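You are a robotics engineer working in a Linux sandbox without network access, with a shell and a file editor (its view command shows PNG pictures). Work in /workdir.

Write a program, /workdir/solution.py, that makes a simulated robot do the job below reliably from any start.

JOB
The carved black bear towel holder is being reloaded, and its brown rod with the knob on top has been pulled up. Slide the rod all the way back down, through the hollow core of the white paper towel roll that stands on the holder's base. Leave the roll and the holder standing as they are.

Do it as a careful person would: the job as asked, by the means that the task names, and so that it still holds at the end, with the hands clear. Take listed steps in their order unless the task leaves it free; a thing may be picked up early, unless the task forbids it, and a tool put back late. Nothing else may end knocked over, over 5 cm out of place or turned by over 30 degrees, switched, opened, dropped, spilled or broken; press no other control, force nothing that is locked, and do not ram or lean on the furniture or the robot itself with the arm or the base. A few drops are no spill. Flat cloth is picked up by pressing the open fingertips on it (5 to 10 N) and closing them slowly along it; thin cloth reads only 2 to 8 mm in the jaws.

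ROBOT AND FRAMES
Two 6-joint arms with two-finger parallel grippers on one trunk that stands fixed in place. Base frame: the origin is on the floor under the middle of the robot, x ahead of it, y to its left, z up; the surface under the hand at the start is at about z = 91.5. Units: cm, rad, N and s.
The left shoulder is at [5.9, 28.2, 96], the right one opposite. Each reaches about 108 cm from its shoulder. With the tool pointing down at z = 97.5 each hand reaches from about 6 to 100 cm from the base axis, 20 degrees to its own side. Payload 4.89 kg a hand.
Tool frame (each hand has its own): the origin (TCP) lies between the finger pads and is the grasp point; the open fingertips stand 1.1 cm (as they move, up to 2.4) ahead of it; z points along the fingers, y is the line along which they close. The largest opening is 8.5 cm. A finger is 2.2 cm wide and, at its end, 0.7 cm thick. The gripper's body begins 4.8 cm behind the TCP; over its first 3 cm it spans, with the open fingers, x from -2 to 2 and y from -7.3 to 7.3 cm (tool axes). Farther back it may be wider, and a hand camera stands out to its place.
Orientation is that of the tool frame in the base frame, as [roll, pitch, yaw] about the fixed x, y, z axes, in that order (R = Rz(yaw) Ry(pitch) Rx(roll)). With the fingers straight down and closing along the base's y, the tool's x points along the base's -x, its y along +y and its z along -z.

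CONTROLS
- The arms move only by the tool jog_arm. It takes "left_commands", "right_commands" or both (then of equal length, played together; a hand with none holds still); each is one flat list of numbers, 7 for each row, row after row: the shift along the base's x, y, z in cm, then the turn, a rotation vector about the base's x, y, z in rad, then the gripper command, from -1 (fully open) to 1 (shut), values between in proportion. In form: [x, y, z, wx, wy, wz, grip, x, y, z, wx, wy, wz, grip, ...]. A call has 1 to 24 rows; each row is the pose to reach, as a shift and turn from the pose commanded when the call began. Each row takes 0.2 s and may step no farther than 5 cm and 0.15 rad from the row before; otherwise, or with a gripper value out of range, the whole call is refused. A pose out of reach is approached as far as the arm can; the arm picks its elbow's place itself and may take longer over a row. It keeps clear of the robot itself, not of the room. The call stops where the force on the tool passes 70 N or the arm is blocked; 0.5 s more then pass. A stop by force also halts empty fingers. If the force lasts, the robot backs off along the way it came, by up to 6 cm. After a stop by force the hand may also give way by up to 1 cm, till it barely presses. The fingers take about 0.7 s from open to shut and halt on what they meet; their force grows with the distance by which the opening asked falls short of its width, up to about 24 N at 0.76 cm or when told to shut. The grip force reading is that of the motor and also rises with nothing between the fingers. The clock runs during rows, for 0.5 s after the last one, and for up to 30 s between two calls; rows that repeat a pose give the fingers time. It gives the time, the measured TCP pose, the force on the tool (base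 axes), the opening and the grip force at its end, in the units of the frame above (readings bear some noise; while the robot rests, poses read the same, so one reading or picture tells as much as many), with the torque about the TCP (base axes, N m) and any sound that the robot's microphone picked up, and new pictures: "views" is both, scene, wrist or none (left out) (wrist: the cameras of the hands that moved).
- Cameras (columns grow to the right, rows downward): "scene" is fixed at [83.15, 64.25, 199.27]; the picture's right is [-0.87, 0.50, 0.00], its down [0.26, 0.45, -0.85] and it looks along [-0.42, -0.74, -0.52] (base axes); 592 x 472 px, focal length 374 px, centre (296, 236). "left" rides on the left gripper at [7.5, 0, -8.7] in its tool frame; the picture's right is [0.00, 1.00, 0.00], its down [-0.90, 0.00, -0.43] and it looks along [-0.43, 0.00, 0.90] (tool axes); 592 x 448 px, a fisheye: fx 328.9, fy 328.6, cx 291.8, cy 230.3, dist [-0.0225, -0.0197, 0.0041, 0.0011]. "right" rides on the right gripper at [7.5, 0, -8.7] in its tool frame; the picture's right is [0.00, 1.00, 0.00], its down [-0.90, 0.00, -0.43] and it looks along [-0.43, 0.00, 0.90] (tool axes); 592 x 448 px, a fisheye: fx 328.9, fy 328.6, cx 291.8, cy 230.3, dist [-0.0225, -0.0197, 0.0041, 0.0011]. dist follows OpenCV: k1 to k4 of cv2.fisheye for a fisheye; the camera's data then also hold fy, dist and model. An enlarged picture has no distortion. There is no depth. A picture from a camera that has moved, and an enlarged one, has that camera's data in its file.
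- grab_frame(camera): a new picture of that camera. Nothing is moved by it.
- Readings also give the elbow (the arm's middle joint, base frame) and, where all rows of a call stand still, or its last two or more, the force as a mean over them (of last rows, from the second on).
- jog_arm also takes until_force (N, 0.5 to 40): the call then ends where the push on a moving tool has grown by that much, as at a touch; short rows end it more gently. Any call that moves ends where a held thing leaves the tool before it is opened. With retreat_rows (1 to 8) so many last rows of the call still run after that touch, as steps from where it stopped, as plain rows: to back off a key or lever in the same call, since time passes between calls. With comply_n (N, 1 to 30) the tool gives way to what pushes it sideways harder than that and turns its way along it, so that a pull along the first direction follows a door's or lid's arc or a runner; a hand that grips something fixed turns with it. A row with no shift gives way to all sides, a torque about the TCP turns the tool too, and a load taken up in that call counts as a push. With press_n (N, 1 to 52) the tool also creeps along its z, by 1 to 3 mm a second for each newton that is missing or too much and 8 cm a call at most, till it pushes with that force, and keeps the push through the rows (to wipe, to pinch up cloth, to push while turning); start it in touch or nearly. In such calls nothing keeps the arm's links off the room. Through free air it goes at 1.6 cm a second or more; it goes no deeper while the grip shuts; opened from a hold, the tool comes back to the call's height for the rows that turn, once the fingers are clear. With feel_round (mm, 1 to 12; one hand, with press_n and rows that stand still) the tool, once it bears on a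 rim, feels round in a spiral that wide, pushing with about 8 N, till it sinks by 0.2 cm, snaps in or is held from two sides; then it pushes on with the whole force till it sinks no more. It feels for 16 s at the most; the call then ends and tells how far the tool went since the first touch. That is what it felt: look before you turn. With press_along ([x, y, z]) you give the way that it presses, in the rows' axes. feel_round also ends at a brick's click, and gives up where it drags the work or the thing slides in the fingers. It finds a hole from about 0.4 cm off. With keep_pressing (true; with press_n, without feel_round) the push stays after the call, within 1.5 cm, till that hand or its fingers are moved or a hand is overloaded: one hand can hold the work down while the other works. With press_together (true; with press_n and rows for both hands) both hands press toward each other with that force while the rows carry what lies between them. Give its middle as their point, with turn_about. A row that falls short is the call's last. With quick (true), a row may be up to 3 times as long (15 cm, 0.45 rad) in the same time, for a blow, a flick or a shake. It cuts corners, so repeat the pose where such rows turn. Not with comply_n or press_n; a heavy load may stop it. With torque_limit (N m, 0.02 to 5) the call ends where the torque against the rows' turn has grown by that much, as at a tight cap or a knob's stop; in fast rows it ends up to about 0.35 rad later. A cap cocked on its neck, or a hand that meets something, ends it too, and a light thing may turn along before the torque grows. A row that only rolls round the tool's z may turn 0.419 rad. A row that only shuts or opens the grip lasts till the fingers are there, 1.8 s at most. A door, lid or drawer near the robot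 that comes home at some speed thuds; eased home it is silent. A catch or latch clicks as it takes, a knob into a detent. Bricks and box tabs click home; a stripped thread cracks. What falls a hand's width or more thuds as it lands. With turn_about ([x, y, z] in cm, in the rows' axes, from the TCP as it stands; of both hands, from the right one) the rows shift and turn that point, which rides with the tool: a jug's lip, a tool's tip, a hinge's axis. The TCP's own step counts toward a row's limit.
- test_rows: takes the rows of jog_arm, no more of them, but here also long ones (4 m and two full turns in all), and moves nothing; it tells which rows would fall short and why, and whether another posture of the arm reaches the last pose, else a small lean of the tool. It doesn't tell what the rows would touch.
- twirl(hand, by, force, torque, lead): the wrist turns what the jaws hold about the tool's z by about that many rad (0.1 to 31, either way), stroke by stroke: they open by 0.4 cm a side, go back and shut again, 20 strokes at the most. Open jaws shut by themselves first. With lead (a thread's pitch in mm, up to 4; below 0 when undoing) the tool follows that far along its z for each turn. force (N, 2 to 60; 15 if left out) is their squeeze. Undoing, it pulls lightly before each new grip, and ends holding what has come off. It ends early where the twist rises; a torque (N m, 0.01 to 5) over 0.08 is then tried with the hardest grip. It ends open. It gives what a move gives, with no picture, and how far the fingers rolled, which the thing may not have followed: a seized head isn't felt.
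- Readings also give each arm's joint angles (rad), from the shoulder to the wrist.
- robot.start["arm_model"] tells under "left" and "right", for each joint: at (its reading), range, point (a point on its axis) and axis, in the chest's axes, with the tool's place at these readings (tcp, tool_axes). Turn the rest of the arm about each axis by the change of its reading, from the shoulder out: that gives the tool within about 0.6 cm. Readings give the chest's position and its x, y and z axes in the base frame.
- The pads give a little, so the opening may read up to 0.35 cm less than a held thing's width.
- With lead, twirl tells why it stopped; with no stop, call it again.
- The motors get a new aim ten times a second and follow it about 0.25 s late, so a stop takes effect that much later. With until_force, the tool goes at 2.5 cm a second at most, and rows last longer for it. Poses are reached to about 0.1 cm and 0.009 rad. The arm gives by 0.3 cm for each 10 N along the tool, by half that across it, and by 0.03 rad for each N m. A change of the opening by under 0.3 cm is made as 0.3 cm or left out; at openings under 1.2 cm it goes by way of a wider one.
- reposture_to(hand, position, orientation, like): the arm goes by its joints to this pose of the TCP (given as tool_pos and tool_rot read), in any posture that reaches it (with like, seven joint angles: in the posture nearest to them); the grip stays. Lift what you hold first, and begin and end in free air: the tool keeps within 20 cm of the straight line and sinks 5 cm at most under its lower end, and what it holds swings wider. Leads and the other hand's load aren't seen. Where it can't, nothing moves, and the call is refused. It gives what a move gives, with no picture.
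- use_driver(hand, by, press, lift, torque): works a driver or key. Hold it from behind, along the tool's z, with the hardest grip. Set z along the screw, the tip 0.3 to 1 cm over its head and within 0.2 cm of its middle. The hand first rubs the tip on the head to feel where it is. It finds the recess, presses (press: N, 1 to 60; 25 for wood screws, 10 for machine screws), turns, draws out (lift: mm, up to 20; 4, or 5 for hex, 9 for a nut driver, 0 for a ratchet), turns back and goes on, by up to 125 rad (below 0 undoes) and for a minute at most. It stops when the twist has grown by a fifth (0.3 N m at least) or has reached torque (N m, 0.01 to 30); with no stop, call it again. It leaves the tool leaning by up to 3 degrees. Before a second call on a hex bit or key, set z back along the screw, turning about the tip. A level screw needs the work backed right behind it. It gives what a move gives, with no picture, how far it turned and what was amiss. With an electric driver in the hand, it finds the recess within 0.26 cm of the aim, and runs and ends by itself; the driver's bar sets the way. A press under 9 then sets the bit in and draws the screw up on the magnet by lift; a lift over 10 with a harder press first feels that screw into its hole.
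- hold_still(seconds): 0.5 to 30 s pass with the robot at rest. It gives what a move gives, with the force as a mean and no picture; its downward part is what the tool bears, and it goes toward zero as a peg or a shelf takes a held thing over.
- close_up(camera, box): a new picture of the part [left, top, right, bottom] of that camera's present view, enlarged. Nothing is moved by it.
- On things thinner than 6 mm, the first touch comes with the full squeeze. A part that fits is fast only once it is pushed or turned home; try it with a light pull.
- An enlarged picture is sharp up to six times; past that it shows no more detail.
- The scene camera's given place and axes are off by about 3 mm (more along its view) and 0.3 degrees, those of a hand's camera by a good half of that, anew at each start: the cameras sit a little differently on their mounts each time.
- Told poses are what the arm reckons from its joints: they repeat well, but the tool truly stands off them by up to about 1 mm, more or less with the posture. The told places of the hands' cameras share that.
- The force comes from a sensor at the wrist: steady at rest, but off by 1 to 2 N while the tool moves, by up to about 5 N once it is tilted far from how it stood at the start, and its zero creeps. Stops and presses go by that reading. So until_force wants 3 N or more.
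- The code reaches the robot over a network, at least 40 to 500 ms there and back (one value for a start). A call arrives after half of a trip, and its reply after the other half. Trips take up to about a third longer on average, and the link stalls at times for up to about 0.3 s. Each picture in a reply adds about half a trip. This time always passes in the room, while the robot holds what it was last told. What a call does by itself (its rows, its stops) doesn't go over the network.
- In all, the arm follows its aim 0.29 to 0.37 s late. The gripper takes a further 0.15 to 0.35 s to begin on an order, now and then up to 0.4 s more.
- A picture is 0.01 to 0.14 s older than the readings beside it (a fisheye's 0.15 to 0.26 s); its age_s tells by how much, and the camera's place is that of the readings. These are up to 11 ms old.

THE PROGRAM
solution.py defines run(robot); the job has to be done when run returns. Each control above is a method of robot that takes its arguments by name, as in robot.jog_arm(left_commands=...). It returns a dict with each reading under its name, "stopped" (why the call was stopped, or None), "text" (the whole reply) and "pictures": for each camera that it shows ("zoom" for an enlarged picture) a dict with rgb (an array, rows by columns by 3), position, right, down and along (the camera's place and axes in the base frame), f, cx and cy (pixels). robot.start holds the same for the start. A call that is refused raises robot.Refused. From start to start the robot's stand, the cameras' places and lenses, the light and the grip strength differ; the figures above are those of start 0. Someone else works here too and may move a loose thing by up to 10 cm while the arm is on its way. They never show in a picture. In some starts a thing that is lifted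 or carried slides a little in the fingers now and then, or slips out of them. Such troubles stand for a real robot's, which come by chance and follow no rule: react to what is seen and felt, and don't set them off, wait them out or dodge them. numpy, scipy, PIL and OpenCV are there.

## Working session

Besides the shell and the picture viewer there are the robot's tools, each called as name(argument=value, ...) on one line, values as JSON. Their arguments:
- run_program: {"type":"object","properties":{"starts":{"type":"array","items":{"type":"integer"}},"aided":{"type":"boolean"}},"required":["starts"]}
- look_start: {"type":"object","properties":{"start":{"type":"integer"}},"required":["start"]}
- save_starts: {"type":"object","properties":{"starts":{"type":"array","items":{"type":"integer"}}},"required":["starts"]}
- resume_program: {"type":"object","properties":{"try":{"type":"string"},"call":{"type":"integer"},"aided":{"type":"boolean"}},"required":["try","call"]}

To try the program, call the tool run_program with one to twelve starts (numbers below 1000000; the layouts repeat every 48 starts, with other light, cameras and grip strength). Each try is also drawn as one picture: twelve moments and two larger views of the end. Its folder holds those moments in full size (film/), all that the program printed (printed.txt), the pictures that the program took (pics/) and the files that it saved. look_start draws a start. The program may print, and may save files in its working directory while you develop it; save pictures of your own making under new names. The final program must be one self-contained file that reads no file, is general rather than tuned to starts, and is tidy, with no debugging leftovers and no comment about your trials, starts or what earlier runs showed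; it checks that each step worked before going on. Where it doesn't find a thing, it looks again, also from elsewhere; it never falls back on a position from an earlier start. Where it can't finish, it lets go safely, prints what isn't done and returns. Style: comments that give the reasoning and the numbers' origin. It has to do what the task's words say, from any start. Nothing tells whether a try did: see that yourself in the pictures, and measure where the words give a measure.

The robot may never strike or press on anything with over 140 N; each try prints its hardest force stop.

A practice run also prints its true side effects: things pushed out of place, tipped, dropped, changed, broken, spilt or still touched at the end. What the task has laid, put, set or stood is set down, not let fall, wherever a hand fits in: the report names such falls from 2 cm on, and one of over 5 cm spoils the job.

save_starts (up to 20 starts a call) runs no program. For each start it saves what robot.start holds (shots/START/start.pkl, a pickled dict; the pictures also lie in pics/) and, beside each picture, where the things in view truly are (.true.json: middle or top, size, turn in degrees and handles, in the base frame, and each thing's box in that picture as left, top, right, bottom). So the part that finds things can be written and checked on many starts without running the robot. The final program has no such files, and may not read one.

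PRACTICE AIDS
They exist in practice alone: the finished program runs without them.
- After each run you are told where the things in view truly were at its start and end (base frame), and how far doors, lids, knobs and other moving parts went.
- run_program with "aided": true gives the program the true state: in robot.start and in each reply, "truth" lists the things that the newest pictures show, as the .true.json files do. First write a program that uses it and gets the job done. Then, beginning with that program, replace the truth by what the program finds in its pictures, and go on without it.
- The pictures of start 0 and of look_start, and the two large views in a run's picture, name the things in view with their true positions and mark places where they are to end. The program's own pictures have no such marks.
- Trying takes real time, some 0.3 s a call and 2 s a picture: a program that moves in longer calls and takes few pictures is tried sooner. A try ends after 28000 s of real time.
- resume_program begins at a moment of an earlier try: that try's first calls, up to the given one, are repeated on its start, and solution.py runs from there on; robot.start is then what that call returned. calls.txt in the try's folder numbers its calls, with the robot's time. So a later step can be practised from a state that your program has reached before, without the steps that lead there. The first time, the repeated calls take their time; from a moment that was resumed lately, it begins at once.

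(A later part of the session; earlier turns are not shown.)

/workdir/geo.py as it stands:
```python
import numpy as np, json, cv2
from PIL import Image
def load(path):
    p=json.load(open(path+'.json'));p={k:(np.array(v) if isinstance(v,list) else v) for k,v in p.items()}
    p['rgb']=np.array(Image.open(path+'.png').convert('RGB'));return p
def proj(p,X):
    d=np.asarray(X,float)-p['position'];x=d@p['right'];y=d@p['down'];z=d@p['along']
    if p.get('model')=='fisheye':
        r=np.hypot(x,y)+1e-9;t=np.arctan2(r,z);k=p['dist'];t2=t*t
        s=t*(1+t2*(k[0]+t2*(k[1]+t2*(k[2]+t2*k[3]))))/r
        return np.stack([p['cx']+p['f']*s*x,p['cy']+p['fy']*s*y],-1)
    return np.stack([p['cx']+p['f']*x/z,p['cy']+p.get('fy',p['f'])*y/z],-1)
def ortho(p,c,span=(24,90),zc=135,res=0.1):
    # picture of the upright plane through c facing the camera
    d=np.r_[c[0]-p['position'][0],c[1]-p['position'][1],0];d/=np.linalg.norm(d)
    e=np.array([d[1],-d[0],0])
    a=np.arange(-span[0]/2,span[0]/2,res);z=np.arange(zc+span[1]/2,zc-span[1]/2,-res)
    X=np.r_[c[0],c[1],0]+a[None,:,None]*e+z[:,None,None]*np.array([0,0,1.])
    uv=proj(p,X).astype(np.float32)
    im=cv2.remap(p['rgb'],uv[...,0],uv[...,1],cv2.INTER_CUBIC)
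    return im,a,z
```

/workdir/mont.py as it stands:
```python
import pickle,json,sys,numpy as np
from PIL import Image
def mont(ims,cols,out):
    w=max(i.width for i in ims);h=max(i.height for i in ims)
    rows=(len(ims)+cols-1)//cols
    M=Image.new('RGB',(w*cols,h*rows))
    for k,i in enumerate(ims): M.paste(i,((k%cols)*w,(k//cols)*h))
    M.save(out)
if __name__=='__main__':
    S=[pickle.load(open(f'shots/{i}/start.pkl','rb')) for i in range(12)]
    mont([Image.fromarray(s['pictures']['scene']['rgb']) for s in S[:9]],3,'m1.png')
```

run_program(starts=[13,14], aided=true)

```text
start 13: the program ran to its end; ended at 65 s after 27 calls; force stops 0; side effects: none; picture: runs/008_start13/film.png
truly, at the start (base frame, cm): towel holder rod middle [51.5, 2.2, 149.0], slid to 30.91 (shut 0.0, open 31.0); paper towel roll middle [46.7, 1.0, 107.4], turned -90.0 degrees; wooden match middle [66.4, -28.3, 97.7], turned 153.0 degrees; carved bear towel holder middle [56.2, 1.0, 120.6], turned -90.0 degrees; wooden match middle [66.4, -29.7, 97.7], turned -153.0 degrees; wooden match middle [67.5, -27.6, 97.7], turned 90.0 degrees; wooden match middle [67.5, -30.4, 97.7], turned -90.0 degrees; wooden match middle [68.6, -28.3, 97.7], turned 27.0 degrees; wooden match middle [68.6, -29.7, 97.7], turned -27.0 degrees; glass baking dish middle [70.5, 30.5, 99.5], turned -90.0 degrees; ice cream scoop middle [70.5, 30.5, 98.5], turned -90.0 degrees; small matchbox middle [66.5, -39.3, 96.7], turned -90.0 degrees; small matchbox tray middle [66.5, -39.3, 96.5], slid to 0.0 (shut 0.0, open 3.8); match holder middle [67.5, -29.0, 95.6], turned -90.0 degrees; large matchbox middle [65.5, -39.5, 93.9], turned -90.0 degrees; large matchbox tray middle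 [65.5, -39.5, 93.3], slid to 0.0 (shut 0.0, open 7.7)
truly, at the end (base frame, cm): towel holder rod middle [51.5, 2.1, 118.1], slid to -0.0 (shut 0.0, open 31.0); paper towel roll middle [51.0, 2.0, 107.4], turned -93.0 degrees; cup cabinet left door middle [63.2, -37.0, 177.7], turned to 0.0 degrees (shut 0.0, open 105.0)
truly, parts that move: towel holder rod slides from 0 (shut) to 310 (open) mm: 309.1 at the start, -0 to 309.1 on the way, -0 at the end; small matchbox tray slides from 0 (shut) to 38 (open) mm: 0 at the start, 0 to 0 on the way, 0 at the end; large matchbox tray slides from 0 (shut) to 77 (open) mm: 0 at the start, 0 to 0 on the way, 0 at the end; cup cabinet left door turns from 0 (shut) to 105 (open) degrees: 0 at the start, 0 to 0 on the way, 0 at the end; dishwasher start button slides from 0 (shut) to 2 (open) mm: -0 at the start, -0 to -0 on the way, -0 at the end; dishwasher cancel button slides from 0 (shut) to 2 (open) mm: -0 at the start, -0 to -0 on the way, -0 at the end; dishwasher heated dry button slides from 0 (shut) to 2 (open) mm: -0 at the start, -0 to -0 on the way, -0 at the end; dishwasher rinse button slides from 0 (shut) to 2 (open) mm: -0 at the start, -0 to -0 on the way, -0 at the end
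stopped in row 13 (left hand): the force on the tool changed
[51.06, 2.4, 137.11] [-4.3, 2.0, 1.2]

start 14: the program ran to its end; ended at 72 s after 27 calls; force stops 0; side effects: none; picture: runs/008_start14/film.png
truly, at the start (base frame, cm): towel holder rod middle [56.5, 2.2, 149.0], slid to 30.91 (shut 0.0, open 31.0); paper towel roll middle [51.7, 1.0, 107.4], turned -90.0 degrees; carved bear towel holder middle [61.2, 1.0, 120.6], turned -90.0 degrees; wooden match middle [72.5, -27.6, 97.7], turned 90.0 degrees; wooden match middle [72.5, -30.4, 97.7], turned -90.0 degrees; wooden match middle [73.6, -28.3, 97.7], turned 27.0 degrees; wooden match middle [73.6, -29.7, 97.7], turned -27.0 degrees; glass baking dish middle [75.5, 30.5, 99.5], turned -90.0 degrees; ice cream scoop middle [75.5, 30.5, 98.5], turned -90.0 degrees; small matchbox middle [71.5, -39.3, 96.7], turned -90.0 degrees; small matchbox tray middle [71.5, -39.3, 96.5], slid to 0.0 (shut 0.0, open 3.8); match holder middle [72.5, -29.0, 95.6], turned -90.0 degrees; large matchbox middle [70.5, -39.5, 93.9], turned -90.0 degrees; large matchbox tray middle [70.5, -39.5, 93.3], slid to 0.0 (shut 0.0, open 7.7); iron dish middle [70.5, -39.5, 92.2], turned -90.0 degrees; dish rack middle [78.5, 35.5, 99.3], turned -90.0 degrees
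truly, at the end (base frame, cm): towel holder rod middle [56.5, 2.2, 118.1], slid to -0.0 (shut 0.0, open 31.0); paper towel roll middle [56.0, 2.1, 107.4], turned -93.0 degrees; cup cabinet left door middle [68.2, -37.0, 177.7], turned to 0.0 degrees (shut 0.0, open 105.0)
truly, parts that move: towel holder rod slides from 0 (shut) to 310 (open) mm: 309.1 at the start, -0 to 309.1 on the way, -0 at the end; small matchbox tray slides from 0 (shut) to 38 (open) mm: 0 at the start, 0 to 0 on the way, 0 at the end; large matchbox tray slides from 0 (shut) to 77 (open) mm: 0 at the start, 0 to 0 on the way, 0 at the end; cup cabinet left door turns from 0 (shut) to 105 (open) degrees: 0 at the start, 0 to 0 on the way, 0 at the end; dish cabinet left drawer slides from 0 (shut) to 424 (open) mm: 0 at the start, 0 to 0 on the way, 0 at the end; dishwasher start button slides from 0 (shut) to 2 (open) mm: -0 at the start, -0 to -0 on the way, -0 at the end; dishwasher cancel button slides from 0 (shut) to 2 (open) mm: -0 at the start, -0 to -0 on the way, -0 at the end; dishwasher heated dry button slides from 0 (shut) to 2 (open) mm: -0 at the start, -0 to -0 on the way, -0 at the end
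stopped in row 12 (left hand): the force on the tool changed
[56.04, 2.41, 137.15] [-0.6, 2.9, -1.3]
```

run_program(starts=[15,16,17,18,19,20,21,22,23,24], aided=true)

```text
start 15: the program ran to its end; ended at 70 s after 27 calls; force stops 0; side effects: none; picture: runs/009_start15/film.png
truly, at the start (base frame, cm): towel holder rod middle [56.5, -2.8, 149.0], slid to 30.91 (shut 0.0, open 31.0); paper towel roll middle [51.7, -4.0, 107.4], turned -90.0 degrees; carved bear towel holder middle [61.2, -4.0, 120.6], turned -90.0 degrees; wooden match middle [71.4, -33.3, 97.7], turned 153.0 degrees; wooden match middle [71.4, -34.7, 97.7], turned -153.0 degrees; wooden match middle [72.5, -35.4, 97.7], turned -90.0 degrees; wooden match middle [73.6, -33.3, 97.7], turned 27.0 degrees; ice cream scoop middle [75.5, 25.5, 98.5], turned -90.0 degrees; wooden match middle [73.6, -34.7, 97.7], turned -27.0 degrees; glass baking dish middle [75.5, 25.5, 99.5], turned -90.0 degrees; match holder middle [72.5, -34.0, 95.6], turned -90.0 degrees; small matchbox middle [71.5, -44.3, 96.7], turned -90.0 degrees; dish rack middle [78.5, 30.5, 99.3], turned -90.0 degrees; large matchbox middle [70.5, -44.5, 93.9], turned -90.0 degrees; whistling kettle lid middle [85.0, -27.5, 105.0], turned -82.0 degrees; large matchbox tray middle [70.5, -44.5, 93.3], slid to 0.0 (shut 0.0, open 7.7)
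truly, at the end (base frame, cm): towel holder rod middle [56.5, -2.8, 118.1], slid to -0.0 (shut 0.0, open 31.0); paper towel roll middle [56.2, -3.0, 107.4], turned -94.0 degrees; cup cabinet left door middle [68.2, -42.0, 177.7], turned to 0.0 degrees (shut 0.0, open 105.0)
truly, parts that move: towel holder rod slides from 0 (shut) to 310 (open) mm: 309.1 at the start, -0 to 309.1 on the way, -0 at the end; large matchbox tray slides from 0 (shut) to 77 (open) mm: 0 at the start, 0 to 0 on the way, 0 at the end; cup cabinet left door turns from 0 (shut) to 105 (open) degrees: 0 at the start, 0 to 0 on the way, 0 at the end; small matchbox tray slides from 0 (shut) to 38 (open) mm: 0 at the start, 0 to 0 on the way, 0 at the end; dish cabinet left drawer slides from 0 (shut) to 424 (open) mm: 0 at the start, 0 to 0 on the way, 0 at the end; dishwasher start button slides from 0 (shut) to 2 (open) mm: -0 at the start, -0 to -0 on the way, -0 at the end; dishwasher cancel button slides from 0 (shut) to 2 (open) mm: -0 at the start, -0 to -0 on the way, -0 at the end; dishwasher heated dry button slides from 0 (shut) to 2 (open) mm: -0 at the start, -0 to -0 on the way, -0 at the end
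stopped in row 13 (left hand): the force on the tool changed
[55.96, -2.58, 137.1] [-5.0, -8.3, 1.6]

start 16: the program ran to its end; ended at 68 s after 27 calls; force stops 0; side effects: none; picture: runs/009_start16/film.png
truly, at the start (base frame, cm): towel holder rod middle [61.5, 2.2, 149.0], slid to 30.91 (shut 0.0, open 31.0); paper towel roll middle [56.7, 1.0, 107.4], turned -90.0 degrees; carved bear towel holder middle [66.2, 1.0, 120.6], turned -90.0 degrees; wooden match middle [77.5, -30.4, 97.7], turned -90.0 degrees; wooden match middle [78.6, -28.3, 97.7], turned 27.0 degrees; wooden match middle [78.6, -29.7, 97.7], turned -27.0 degrees; small matchbox middle [76.5, -39.3, 96.7], turned -90.0 degrees; small matchbox tray middle [76.5, -39.3, 96.5], slid to 0.0 (shut 0.0, open 3.8); glass baking dish middle [80.5, 30.5, 99.5], turned -90.0 degrees; ice cream scoop middle [80.5, 30.5, 98.5], turned -90.0 degrees; match holder middle [77.5, -29.0, 95.6], turned -90.0 degrees; large matchbox middle [75.5, -39.5, 93.9], turned -90.0 degrees; large matchbox tray middle [75.5, -39.5, 93.3], slid to 0.0 (shut 0.0, open 7.7); iron dish middle [75.5, -39.5, 92.2], turned -90.0 degrees; dish rack middle [83.5, 35.5, 99.3], turned -90.0 degrees; whistling kettle lid middle [90.0, -22.5, 105.0], turned -82.0 degrees
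truly, at the end (base frame, cm): towel holder rod middle [61.5, 2.2, 118.1], slid to -0.0 (shut 0.0, open 31.0); paper towel roll middle [61.0, 2.2, 107.4], turned -94.0 degrees
truly, parts that move: towel holder rod slides from 0 (shut) to 310 (open) mm: 309.1 at the start, -0 to 309.1 on the way, -0 at the end; small matchbox tray slides from 0 (shut) to 38 (open) mm: 0 at the start, 0 to 0 on the way, 0 at the end; large matchbox tray slides from 0 (shut) to 77 (open) mm: 0 at the start, 0 to 0 on the way, 0 at the end; dish cabinet left drawer slides from 0 (shut) to 424 (open) mm: 0 at the start, 0 to 0 on the way, 0 at the end; dishwasher start button slides from 0 (shut) to 2 (open) mm: -0 at the start, -0 to -0 on the way, -0 at the end; dishwasher cancel button slides from 0 (shut) to 2 (open) mm: -0 at the start, -0 to -0 on the way, -0 at the end; dishwasher heated dry button slides from 0 (shut) to 2 (open) mm: -0 at the start, -0 to -0 on the way, -0 at the end; dishwasher rinse button slides from 0 (shut) to 2 (open) mm: -0 at the start, -0 to -0 on the way, -0 at the end
stopped in row 13 (left hand): the force on the tool changed
[61.01, 2.45, 137.13] [1.0, 1.1, 1.8]

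start 17: the program ran to its end; ended at 67 s after 27 calls; force stops 0; side effects: none; picture: runs/009_start17/film.png
truly, at the start (base frame, cm): towel holder rod middle [61.5, -2.8, 149.0], slid to 30.91 (shut 0.0, open 31.0); paper towel roll middle [56.7, -4.0, 107.4], turned -90.0 degrees; carved bear towel holder middle [66.2, -4.0, 120.6], turned -90.0 degrees; wooden match middle [78.6, -33.3, 97.7], turned 27.0 degrees; wooden match middle [78.6, -34.7, 97.7], turned -27.0 degrees; ice cream scoop middle [80.5, 25.5, 98.5], turned -90.0 degrees; glass baking dish middle [80.5, 25.5, 99.5], turned -90.0 degrees; match holder middle [77.5, -34.0, 95.6], turned -90.0 degrees; small matchbox middle [76.5, -44.3, 96.7], turned -90.0 degrees; large matchbox middle [75.5, -44.5, 93.9], turned -90.0 degrees; large matchbox tray middle [75.5, -44.5, 93.3], slid to 0.0 (shut 0.0, open 7.7); dish rack middle [83.5, 30.5, 99.3], turned -90.0 degrees; iron dish middle [75.5, -44.5, 92.2], turned -90.0 degrees; whistling kettle lid middle [90.0, -27.5, 105.0], turned -82.0 degrees; utensil cup middle [85.0, 46.0, 101.7], turned -90.0 degrees; whistling kettle middle [89.8, -26.2, 102.3], turned -82.0 degrees
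truly, at the end (base frame, cm): towel holder rod middle [61.5, -2.8, 118.1], slid to -0.0 (shut 0.0, open 31.0); paper towel roll middle [61.0, -2.9, 107.4], turned -93.0 degrees
truly, parts that move: towel holder rod slides from 0 (shut) to 310 (open) mm: 309.1 at the start, -0 to 309.1 on the way, -0 at the end; large matchbox tray slides from 0 (shut) to 77 (open) mm: 0 at the start, 0 to 0 on the way, 0 at the end; small matchbox tray slides from 0 (shut) to 38 (open) mm: 0 at the start, 0 to 0 on the way, 0 at the end; dish cabinet left drawer slides from 0 (shut) to 424 (open) mm: 0 at the start, 0 to 0 on the way, 0 at the end; dishwasher start button slides from 0 (shut) to 2 (open) mm: -0 at the start, -0 to -0 on the way, -0 at the end; dishwasher cancel button slides from 0 (shut) to 2 (open) mm: -0 at the start, -0 to -0 on the way, -0 at the end; dishwasher heated dry button slides from 0 (shut) to 2 (open) mm: -0 at the start, -0 to -0 on the way, -0 at the end; dishwasher rinse button slides from 0 (shut) to 2 (open) mm: -0 at the start, -0 to -0 on the way, -0 at the end
stopped in row 13 (left hand): the force on the tool changed
[60.97, -2.61, 137.13] [-2.4, 2.9, 4.5]

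start 18: the program ran to its end; ended at 76 s after 27 calls; force stops 0; side effects: none; picture: runs/009_start18/film.png
truly, at the start (base frame, cm): towel holder rod middle [51.5, 2.2, 149.0], slid to 30.91 (shut 0.0, open 31.0); paper towel roll middle [46.7, 1.0, 107.4], turned -90.0 degrees; wooden match middle [66.4, -28.3, 97.7], turned 153.0 degrees; carved bear towel holder middle [56.2, 1.0, 120.6], turned -90.0 degrees; wooden match middle [66.4, -29.7, 97.7], turned -153.0 degrees; wooden match middle [67.5, -27.6, 97.7], turned 90.0 degrees; wooden match middle [67.5, -30.4, 97.7], turned -90.0 degrees; wooden match middle [68.6, -28.3, 97.7], turned 27.0 degrees; wooden match middle [68.6, -29.7, 97.7], turned -27.0 degrees; glass baking dish middle [70.5, 30.5, 99.5], turned -90.0 degrees; ice cream scoop middle [70.5, 30.5, 98.5], turned -90.0 degrees; small matchbox middle [66.5, -39.3, 96.7], turned -90.0 degrees; small matchbox tray middle [66.5, -39.3, 96.5], slid to 0.0 (shut 0.0, open 3.8); match holder middle [67.5, -29.0, 95.6], turned -90.0 degrees; large matchbox middle [65.5, -39.5, 93.9], turned -90.0 degrees; large matchbox tray middle [65.5, -39.5, 93.3], slid to 0.0 (shut 0.0, open 7.7)
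truly, at the end (base frame, cm): towel holder rod middle [51.5, 2.2, 118.1], slid to -0.0 (shut 0.0, open 31.0); paper towel roll middle [51.2, 2.1, 107.4], turned -94.0 degrees; cup cabinet left door middle [63.2, -37.0, 177.7], turned to 0.0 degrees (shut 0.0, open 105.0)
truly, parts that move: towel holder rod slides from 0 (shut) to 310 (open) mm: 309.1 at the start, -0 to 309.1 on the way, -0 at the end; small matchbox tray slides from 0 (shut) to 38 (open) mm: 0 at the start, 0 to 0 on the way, 0 at the end; large matchbox tray slides from 0 (shut) to 77 (open) mm: 0 at the start, 0 to 0 on the way, 0 at the end; cup cabinet left door turns from 0 (shut) to 105 (open) degrees: 0 at the start, 0 to 0 on the way, 0 at the end; dish cabinet left drawer slides from 0 (shut) to 424 (open) mm: 0 at the start, 0 to 0 on the way, 0 at the end; dishwasher start button slides from 0 (shut) to 2 (open) mm: -0 at the start, -0 to -0 on the way, -0 at the end; dishwasher cancel button slides from 0 (shut) to 2 (open) mm: -0 at the start, -0 to -0 on the way, -0 at the end; dishwasher heated dry button slides from 0 (shut) to 2 (open) mm: -0 at the start, -0 to -0 on the way, -0 at the end
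stopped in row 13 (left hand): the force on the tool changed
[51.03, 2.44, 137.08] [-3.2, 1.6, 1.1]

start 19: the program ran to its end; ended at 72 s after 27 calls; force stops 0; side effects: none; picture: runs/009_start19/film.png
truly, at the start (base frame, cm): towel holder rod middle [56.5, 2.2, 149.0], slid to 30.91 (shut 0.0, open 31.0); paper towel roll middle [51.7, 1.0, 107.4], turned -90.0 degrees; carved bear towel holder middle [61.2, 1.0, 120.6], turned -90.0 degrees; wooden match middle [72.5, -27.6, 97.7], turned 90.0 degrees; wooden match middle [72.5, -30.4, 97.7], turned -90.0 degrees; wooden match middle [73.6, -28.3, 97.7], turned 27.0 degrees; wooden match middle [73.6, -29.7, 97.7], turned -27.0 degrees; glass baking dish middle [75.5, 30.5, 99.5], turned -90.0 degrees; ice cream scoop middle [75.5, 30.5, 98.5], turned -90.0 degrees; small matchbox middle [71.5, -39.3, 96.7], turned -90.0 degrees; small matchbox tray middle [71.5, -39.3, 96.5], slid to 0.0 (shut 0.0, open 3.8); match holder middle [72.5, -29.0, 95.6], turned -90.0 degrees; large matchbox middle [70.5, -39.5, 93.9], turned -90.0 degrees; large matchbox tray middle [70.5, -39.5, 93.3], slid to 0.0 (shut 0.0, open 7.7); iron dish middle [70.5, -39.5, 92.2], turned -90.0 degrees; dish rack middle [78.5, 35.5, 99.3], turned -90.0 degrees
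truly, at the end (base frame, cm): towel holder rod middle [56.5, 2.2, 118.1], slid to -0.0 (shut 0.0, open 31.0); paper towel roll middle [56.1, 2.1, 107.4], turned -95.0 degrees; cup cabinet left door middle [68.2, -37.0, 177.7], turned to 0.0 degrees (shut 0.0, open 105.0)
truly, parts that move: towel holder rod slides from 0 (shut) to 310 (open) mm: 309.1 at the start, -0 to 309.1 on the way, -0 at the end; small matchbox tray slides from 0 (shut) to 38 (open) mm: 0 at the start, 0 to 0 on the way, 0 at the end; large matchbox tray slides from 0 (shut) to 77 (open) mm: 0 at the start, 0 to 0 on the way, 0 at the end; cup cabinet left door turns from 0 (shut) to 105 (open) degrees: 0 at the start, 0 to 0 on the way, 0 at the end; dish cabinet left drawer slides from 0 (shut) to 424 (open) mm: 0 at the start, 0 to 0 on the way, 0 at the end; dishwasher start button slides from 0 (shut) to 2 (open) mm: -0 at the start, -0 to -0 on the way, -0 at the end; dishwasher cancel button slides from 0 (shut) to 2 (open) mm: -0 at the start, -0 to -0 on the way, -0 at the end; dishwasher heated dry button slides from 0 (shut) to 2 (open) mm: -0 at the start, -0 to -0 on the way, -0 at the end
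stopped in row 13 (left hand): the force on the tool changed
[56.04, 2.4, 137.14] [1.7, -2.5, 3.6]

start 20: the program ran to its end; ended at 62 s after 27 calls; force stops 0; side effects: none; picture: runs/009_start20/film.png
truly, at the start (base frame, cm): towel holder rod middle [56.5, -2.8, 149.0], slid to 30.91 (shut 0.0, open 31.0); paper towel roll middle [51.7, -4.0, 107.4], turned -90.0 degrees; carved bear towel holder middle [61.2, -4.0, 120.6], turned -90.0 degrees; wooden match middle [71.4, -33.3, 97.7], turned 153.0 degrees; wooden match middle [71.4, -34.7, 97.7], turned -153.0 degrees; wooden match middle [72.5, -32.6, 97.7], turned 90.0 degrees; wooden match middle [72.5, -35.4, 97.7], turned -90.0 degrees; wooden match middle [73.6, -33.3, 97.7], turned 27.0 degrees; ice cream scoop middle [75.5, 25.5, 98.5], turned -90.0 degrees; wooden match middle [73.6, -34.7, 97.7], turned -27.0 degrees; glass baking dish middle [75.5, 25.5, 99.5], turned -90.0 degrees; match holder middle [72.5, -34.0, 95.6], turned -90.0 degrees; small matchbox middle [71.5, -44.3, 96.7], turned -90.0 degrees; dish rack middle [78.5, 30.5, 99.3], turned -90.0 degrees; large matchbox middle [70.5, -44.5, 93.9], turned -90.0 degrees; whistling kettle lid middle [85.0, -27.5, 105.0], turned -82.0 degrees
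truly, at the end (base frame, cm): towel holder rod middle [56.5, -2.8, 118.1], slid to -0.0 (shut 0.0, open 31.0); paper towel roll middle [56.0, -2.9, 107.4], turned -94.0 degrees; cup cabinet left door middle [68.2, -42.0, 177.7], turned to 0.0 degrees (shut 0.0, open 105.0)
truly, parts that move: towel holder rod slides from 0 (shut) to 310 (open) mm: 309.1 at the start, -0 to 309.1 on the way, -0 at the end; cup cabinet left door turns from 0 (shut) to 105 (open) degrees: 0 at the start, 0 to 0 on the way, 0 at the end; small matchbox tray slides from 0 (shut) to 38 (open) mm: 0 at the start, 0 to 0 on the way, 0 at the end; large matchbox tray slides from 0 (shut) to 77 (open) mm: 0 at the start, 0 to 0 on the way, 0 at the end; dish cabinet left drawer slides from 0 (shut) to 424 (open) mm: 0 at the start, 0 to 0 on the way, 0 at the end; dishwasher start button slides from 0 (shut) to 2 (open) mm: -0 at the start, -0 to -0 on the way, -0 at the end; dishwasher cancel button slides from 0 (shut) to 2 (open) mm: -0 at the start, -0 to -0 on the way, -0 at the end; dishwasher heated dry button slides from 0 (shut) to 2 (open) mm: -0 at the start, -0 to -0 on the way, -0 at the end
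stopped in row 12 (left hand): the force on the tool changed
[55.99, -2.58, 137.13] [-0.1, 3.0, 2.3]

start 21: the program ran to its end; ended at 62 s after 27 calls; force stops 0; side effects: none; picture: runs/009_start21/film.png
truly, at the start (base frame, cm): towel holder rod middle [61.5, 2.2, 149.0], slid to 30.91 (shut 0.0, open 31.0); paper towel roll middle [56.7, 1.0, 107.4], turned -90.0 degrees; carved bear towel holder middle [66.2, 1.0, 120.6], turned -90.0 degrees; wooden match middle [78.6, -28.3, 97.7], turned 27.0 degrees; wooden match middle [78.6, -29.7, 97.7], turned -27.0 degrees; small matchbox middle [76.5, -39.3, 96.7], turned -90.0 degrees; small matchbox tray middle [76.5, -39.3, 96.5], slid to 0.0 (shut 0.0, open 3.8); glass baking dish middle [80.5, 30.5, 99.5], turned -90.0 degrees; ice cream scoop middle [80.5, 30.5, 98.5], turned -90.0 degrees; match holder middle [77.5, -29.0, 95.6], turned -90.0 degrees; large matchbox middle [75.5, -39.5, 93.9], turned -90.0 degrees; large matchbox tray middle [75.5, -39.5, 93.3], slid to 0.0 (shut 0.0, open 7.7); iron dish middle [75.5, -39.5, 92.2], turned -90.0 degrees; dish rack middle [83.5, 35.5, 99.3], turned -90.0 degrees; whistling kettle lid middle [90.0, -22.5, 105.0], turned -82.0 degrees
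truly, at the end (base frame, cm): towel holder rod middle [61.5, 2.2, 118.1], slid to -0.0 (shut 0.0, open 31.0); paper towel roll middle [60.9, 2.2, 107.4], turned -94.0 degrees
truly, parts that move: towel holder rod slides from 0 (shut) to 310 (open) mm: 309.1 at the start, -0 to 309.1 on the way, -0 at the end; small matchbox tray slides from 0 (shut) to 38 (open) mm: 0 at the start, 0 to 0 on the way, 0 at the end; large matchbox tray slides from 0 (shut) to 77 (open) mm: 0 at the start, 0 to 0 on the way, 0 at the end; dish cabinet left drawer slides from 0 (shut) to 424 (open) mm: 0 at the start, 0 to 0 on the way, 0 at the end; dishwasher start button slides from 0 (shut) to 2 (open) mm: -0 at the start, -0 to -0 on the way, -0 at the end; dishwasher cancel button slides from 0 (shut) to 2 (open) mm: -0 at the start, -0 to -0 on the way, -0 at the end; dishwasher heated dry button slides from 0 (shut) to 2 (open) mm: -0 at the start, -0 to -0 on the way, -0 at the end; dishwasher rinse button slides from 0 (shut) to 2 (open) mm: -0 at the start, -0 to -0 on the way, -0 at the end
stopped in row 13 (left hand): the force on the tool changed
[61.07, 2.42, 137.1] [-1.3, 0.2, -3.2]

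start 22: the program ran to its end; ended at 72 s after 27 calls; force stops 0; side effects: none; picture: runs/009_start22/film.png
truly, at the start (base frame, cm): towel holder rod middle [61.5, -2.8, 149.0], slid to 30.91 (shut 0.0, open 31.0); paper towel roll middle [56.7, -4.0, 107.4], turned -90.0 degrees; carved bear towel holder middle [66.2, -4.0, 120.6], turned -90.0 degrees; wooden match middle [78.6, -33.3, 97.7], turned 27.0 degrees; wooden match middle [78.6, -34.7, 97.7], turned -27.0 degrees; ice cream scoop middle [80.5, 25.5, 98.5], turned -90.0 degrees; glass baking dish middle [80.5, 25.5, 99.5], turned -90.0 degrees; match holder middle [77.5, -34.0, 95.6], turned -90.0 degrees; small matchbox middle [76.5, -44.3, 96.7], turned -90.0 degrees; large matchbox middle [75.5, -44.5, 93.9], turned -90.0 degrees; large matchbox tray middle [75.5, -44.5, 93.3], slid to 0.0 (shut 0.0, open 7.7); dish rack middle [83.5, 30.5, 99.3], turned -90.0 degrees; iron dish middle [75.5, -44.5, 92.2], turned -90.0 degrees; whistling kettle lid middle [90.0, -27.5, 105.0], turned -82.0 degrees; utensil cup middle [85.0, 46.0, 101.7], turned -90.0 degrees; whistling kettle middle [89.8, -26.2, 102.3], turned -82.0 degrees
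truly, at the end (base frame, cm): towel holder rod middle [61.5, -2.8, 118.1], slid to -0.0 (shut 0.0, open 31.0); paper towel roll middle [61.1, -2.9, 107.4], turned -94.0 degrees
truly, parts that move: towel holder rod slides from 0 (shut) to 310 (open) mm: 309.1 at the start, -0 to 309.1 on the way, -0 at the end; large matchbox tray slides from 0 (shut) to 77 (open) mm: 0 at the start, 0 to 0 on the way, 0 at the end; small matchbox tray slides from 0 (shut) to 38 (open) mm: 0 at the start, 0 to 0 on the way, 0 at the end; dish cabinet left drawer slides from 0 (shut) to 424 (open) mm: 0 at the start, 0 to 0 on the way, 0 at the end; dishwasher start button slides from 0 (shut) to 2 (open) mm: -0 at the start, -0 to -0 on the way, -0 at the end; dishwasher cancel button slides from 0 (shut) to 2 (open) mm: -0 at the start, -0 to -0 on the way, -0 at the end; dishwasher heated dry button slides from 0 (shut) to 2 (open) mm: -0 at the start, -0 to -0 on the way, -0 at the end; dishwasher rinse button slides from 0 (shut) to 2 (open) mm: -0 at the start, -0 to -0 on the way, -0 at the end
stopped in row 13 (left hand): the force on the tool changed
[61.04, -2.58, 137.14] [0.1, -1.4, 0.6]

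start 23: the program ran to its end; ended at 76 s after 27 calls; force stops 0; side effects: none; picture: runs/009_start23/film.png
truly, at the start (base frame, cm): towel holder rod middle [51.5, 2.2, 149.0], slid to 30.91 (shut 0.0, open 31.0); paper towel roll middle [46.7, 1.0, 107.4], turned -90.0 degrees; wooden match middle [66.4, -28.3, 97.7], turned 153.0 degrees; carved bear towel holder middle [56.2, 1.0, 120.6], turned -90.0 degrees; wooden match middle [66.4, -29.7, 97.7], turned -153.0 degrees; wooden match middle [67.5, -27.6, 97.7], turned 90.0 degrees; wooden match middle [67.5, -30.4, 97.7], turned -90.0 degrees; wooden match middle [68.6, -28.3, 97.7], turned 27.0 degrees; wooden match middle [68.6, -29.7, 97.7], turned -27.0 degrees; glass baking dish middle [70.5, 30.5, 99.5], turned -90.0 degrees; ice cream scoop middle [70.5, 30.5, 98.5], turned -90.0 degrees; small matchbox middle [66.5, -39.3, 96.7], turned -90.0 degrees; small matchbox tray middle [66.5, -39.3, 96.5], slid to 0.0 (shut 0.0, open 3.8); match holder middle [67.5, -29.0, 95.6], turned -90.0 degrees; large matchbox middle [65.5, -39.5, 93.9], turned -90.0 degrees; large matchbox tray middle [65.5, -39.5, 93.3], slid to 0.0 (shut 0.0, open 7.7)
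truly, at the end (base frame, cm): towel holder rod middle [51.5, 2.2, 118.1], slid to -0.0 (shut 0.0, open 31.0); paper towel roll middle [51.1, 2.2, 107.4], turned -94.0 degrees; cup cabinet left door middle [63.2, -37.0, 177.7], turned to 0.0 degrees (shut 0.0, open 105.0)
truly, parts that move: towel holder rod slides from 0 (shut) to 310 (open) mm: 309.1 at the start, -0 to 309.1 on the way, -0 at the end; small matchbox tray slides from 0 (shut) to 38 (open) mm: 0 at the start, 0 to 0 on the way, 0 at the end; large matchbox tray slides from 0 (shut) to 77 (open) mm: 0 at the start, 0 to 0 on the way, 0 at the end; cup cabinet left door turns from 0 (shut) to 105 (open) degrees: 0 at the start, 0 to 0 on the way, 0 at the end; dish cabinet left drawer slides from 0 (shut) to 424 (open) mm: 0 at the start, 0 to 0 on the way, 0 at the end; dishwasher start button slides from 0 (shut) to 2 (open) mm: -0 at the start, -0 to -0 on the way, -0 at the end; dishwasher cancel button slides from 0 (shut) to 2 (open) mm: -0 at the start, -0 to -0 on the way, -0 at the end; dishwasher heated dry button slides from 0 (shut) to 2 (open) mm: -0 at the start, -0 to -0 on the way, -0 at the end
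stopped in row 13 (left hand): the force on the tool changed
[51.11, 2.42, 137.16] [0.7, 0.3, -1.3]

start 24: the program ran to its end; ended at 68 s after 27 calls; force stops 0; side effects: none; picture: runs/009_start24/film.png
truly, at the start (base frame, cm): towel holder rod middle [56.5, 2.2, 149.0], slid to 30.91 (shut 0.0, open 31.0); paper towel roll middle [51.7, 1.0, 107.4], turned -90.0 degrees; carved bear towel holder middle [61.2, 1.0, 120.6], turned -90.0 degrees; wooden match middle [72.5, -27.6, 97.7], turned 90.0 degrees; wooden match middle [72.5, -30.4, 97.7], turned -90.0 degrees; wooden match middle [73.6, -28.3, 97.7], turned 27.0 degrees; wooden match middle [73.6, -29.7, 97.7], turned -27.0 degrees; glass baking dish middle [75.5, 30.5, 99.5], turned -90.0 degrees; ice cream scoop middle [75.5, 30.5, 98.5], turned -90.0 degrees; small matchbox middle [71.5, -39.3, 96.7], turned -90.0 degrees; small matchbox tray middle [71.5, -39.3, 96.5], slid to 0.0 (shut 0.0, open 3.8); match holder middle [72.5, -29.0, 95.6], turned -90.0 degrees; large matchbox middle [70.5, -39.5, 93.9], turned -90.0 degrees; large matchbox tray middle [70.5, -39.5, 93.3], slid to 0.0 (shut 0.0, open 7.7); iron dish middle [70.5, -39.5, 92.2], turned -90.0 degrees; dish rack middle [78.5, 35.5, 99.3], turned -90.0 degrees
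truly, at the end (base frame, cm): towel holder rod middle [56.5, 2.2, 118.1], slid to -0.0 (shut 0.0, open 31.0); paper towel roll middle [56.1, 2.0, 107.4], turned -93.0 degrees; cup cabinet left door middle [68.2, -37.0, 177.7], turned to 0.0 degrees (shut 0.0, open 105.0)
truly, parts that move: towel holder rod slides from 0 (shut) to 310 (open) mm: 309.1 at the start, -0 to 309.1 on the way, -0 at the end; small matchbox tray slides from 0 (shut) to 38 (open) mm: 0 at the start, 0 to 0 on the way, 0 at the end; large matchbox tray slides from 0 (shut) to 77 (open) mm: 0 at the start, 0 to 0 on the way, 0 at the end; cup cabinet left door turns from 0 (shut) to 105 (open) degrees: 0 at the start, 0 to 0 on the way, 0 at the end; dish cabinet left drawer slides from 0 (shut) to 424 (open) mm: 0 at the start, 0 to 0 on the way, 0 at the end; dishwasher start button slides from 0 (shut) to 2 (open) mm: -0 at the start, -0 to -0 on the way, -0 at the end; dishwasher cancel button slides from 0 (shut) to 2 (open) mm: -0 at the start, -0 to -0 on the way, -0 at the end; dishwasher heated dry button slides from 0 (shut) to 2 (open) mm: -0 at the start, -0 to -0 on the way, -0 at the end
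stopped in row 13 (left hand): the force on the tool changed
[56.0, 2.37, 137.11] [0.7, -1.6, -0.8]
```

```bash
cd /workdir && cat > ds.py <<'E'
import pickle,glob,numpy as np,cv2
from PIL import Image
from geo import proj,ortho
from mont import mont
OLD=[0,1,2,4,5,6,7,8,9,10,11,12]
STARTS=list(range(13,25))
def data(s): return pickle.load(open(glob.glob(f'runs/00[789]_start{s}/**/data.pkl',recursive=True)[0],'rb'))
E
python3 -c "
from ds import *
ims=[]
D=data(13)
for tag in ['high0','low0','prepush','pregrasp','low2']:
    for c in ('left','right'): ims.append(Image.fromarray(D[tag][0][c]['rgb']))
ims.append(Image.fromarray(D['pushed'][0]['left']['rgb']))
ims.append(Image.fromarray(data(17)['high0'][0]['right']['rgb']))
mont(ims,3,'m1.png')
"; cp perception_v1.py main.py
```

```text
(no output)
```

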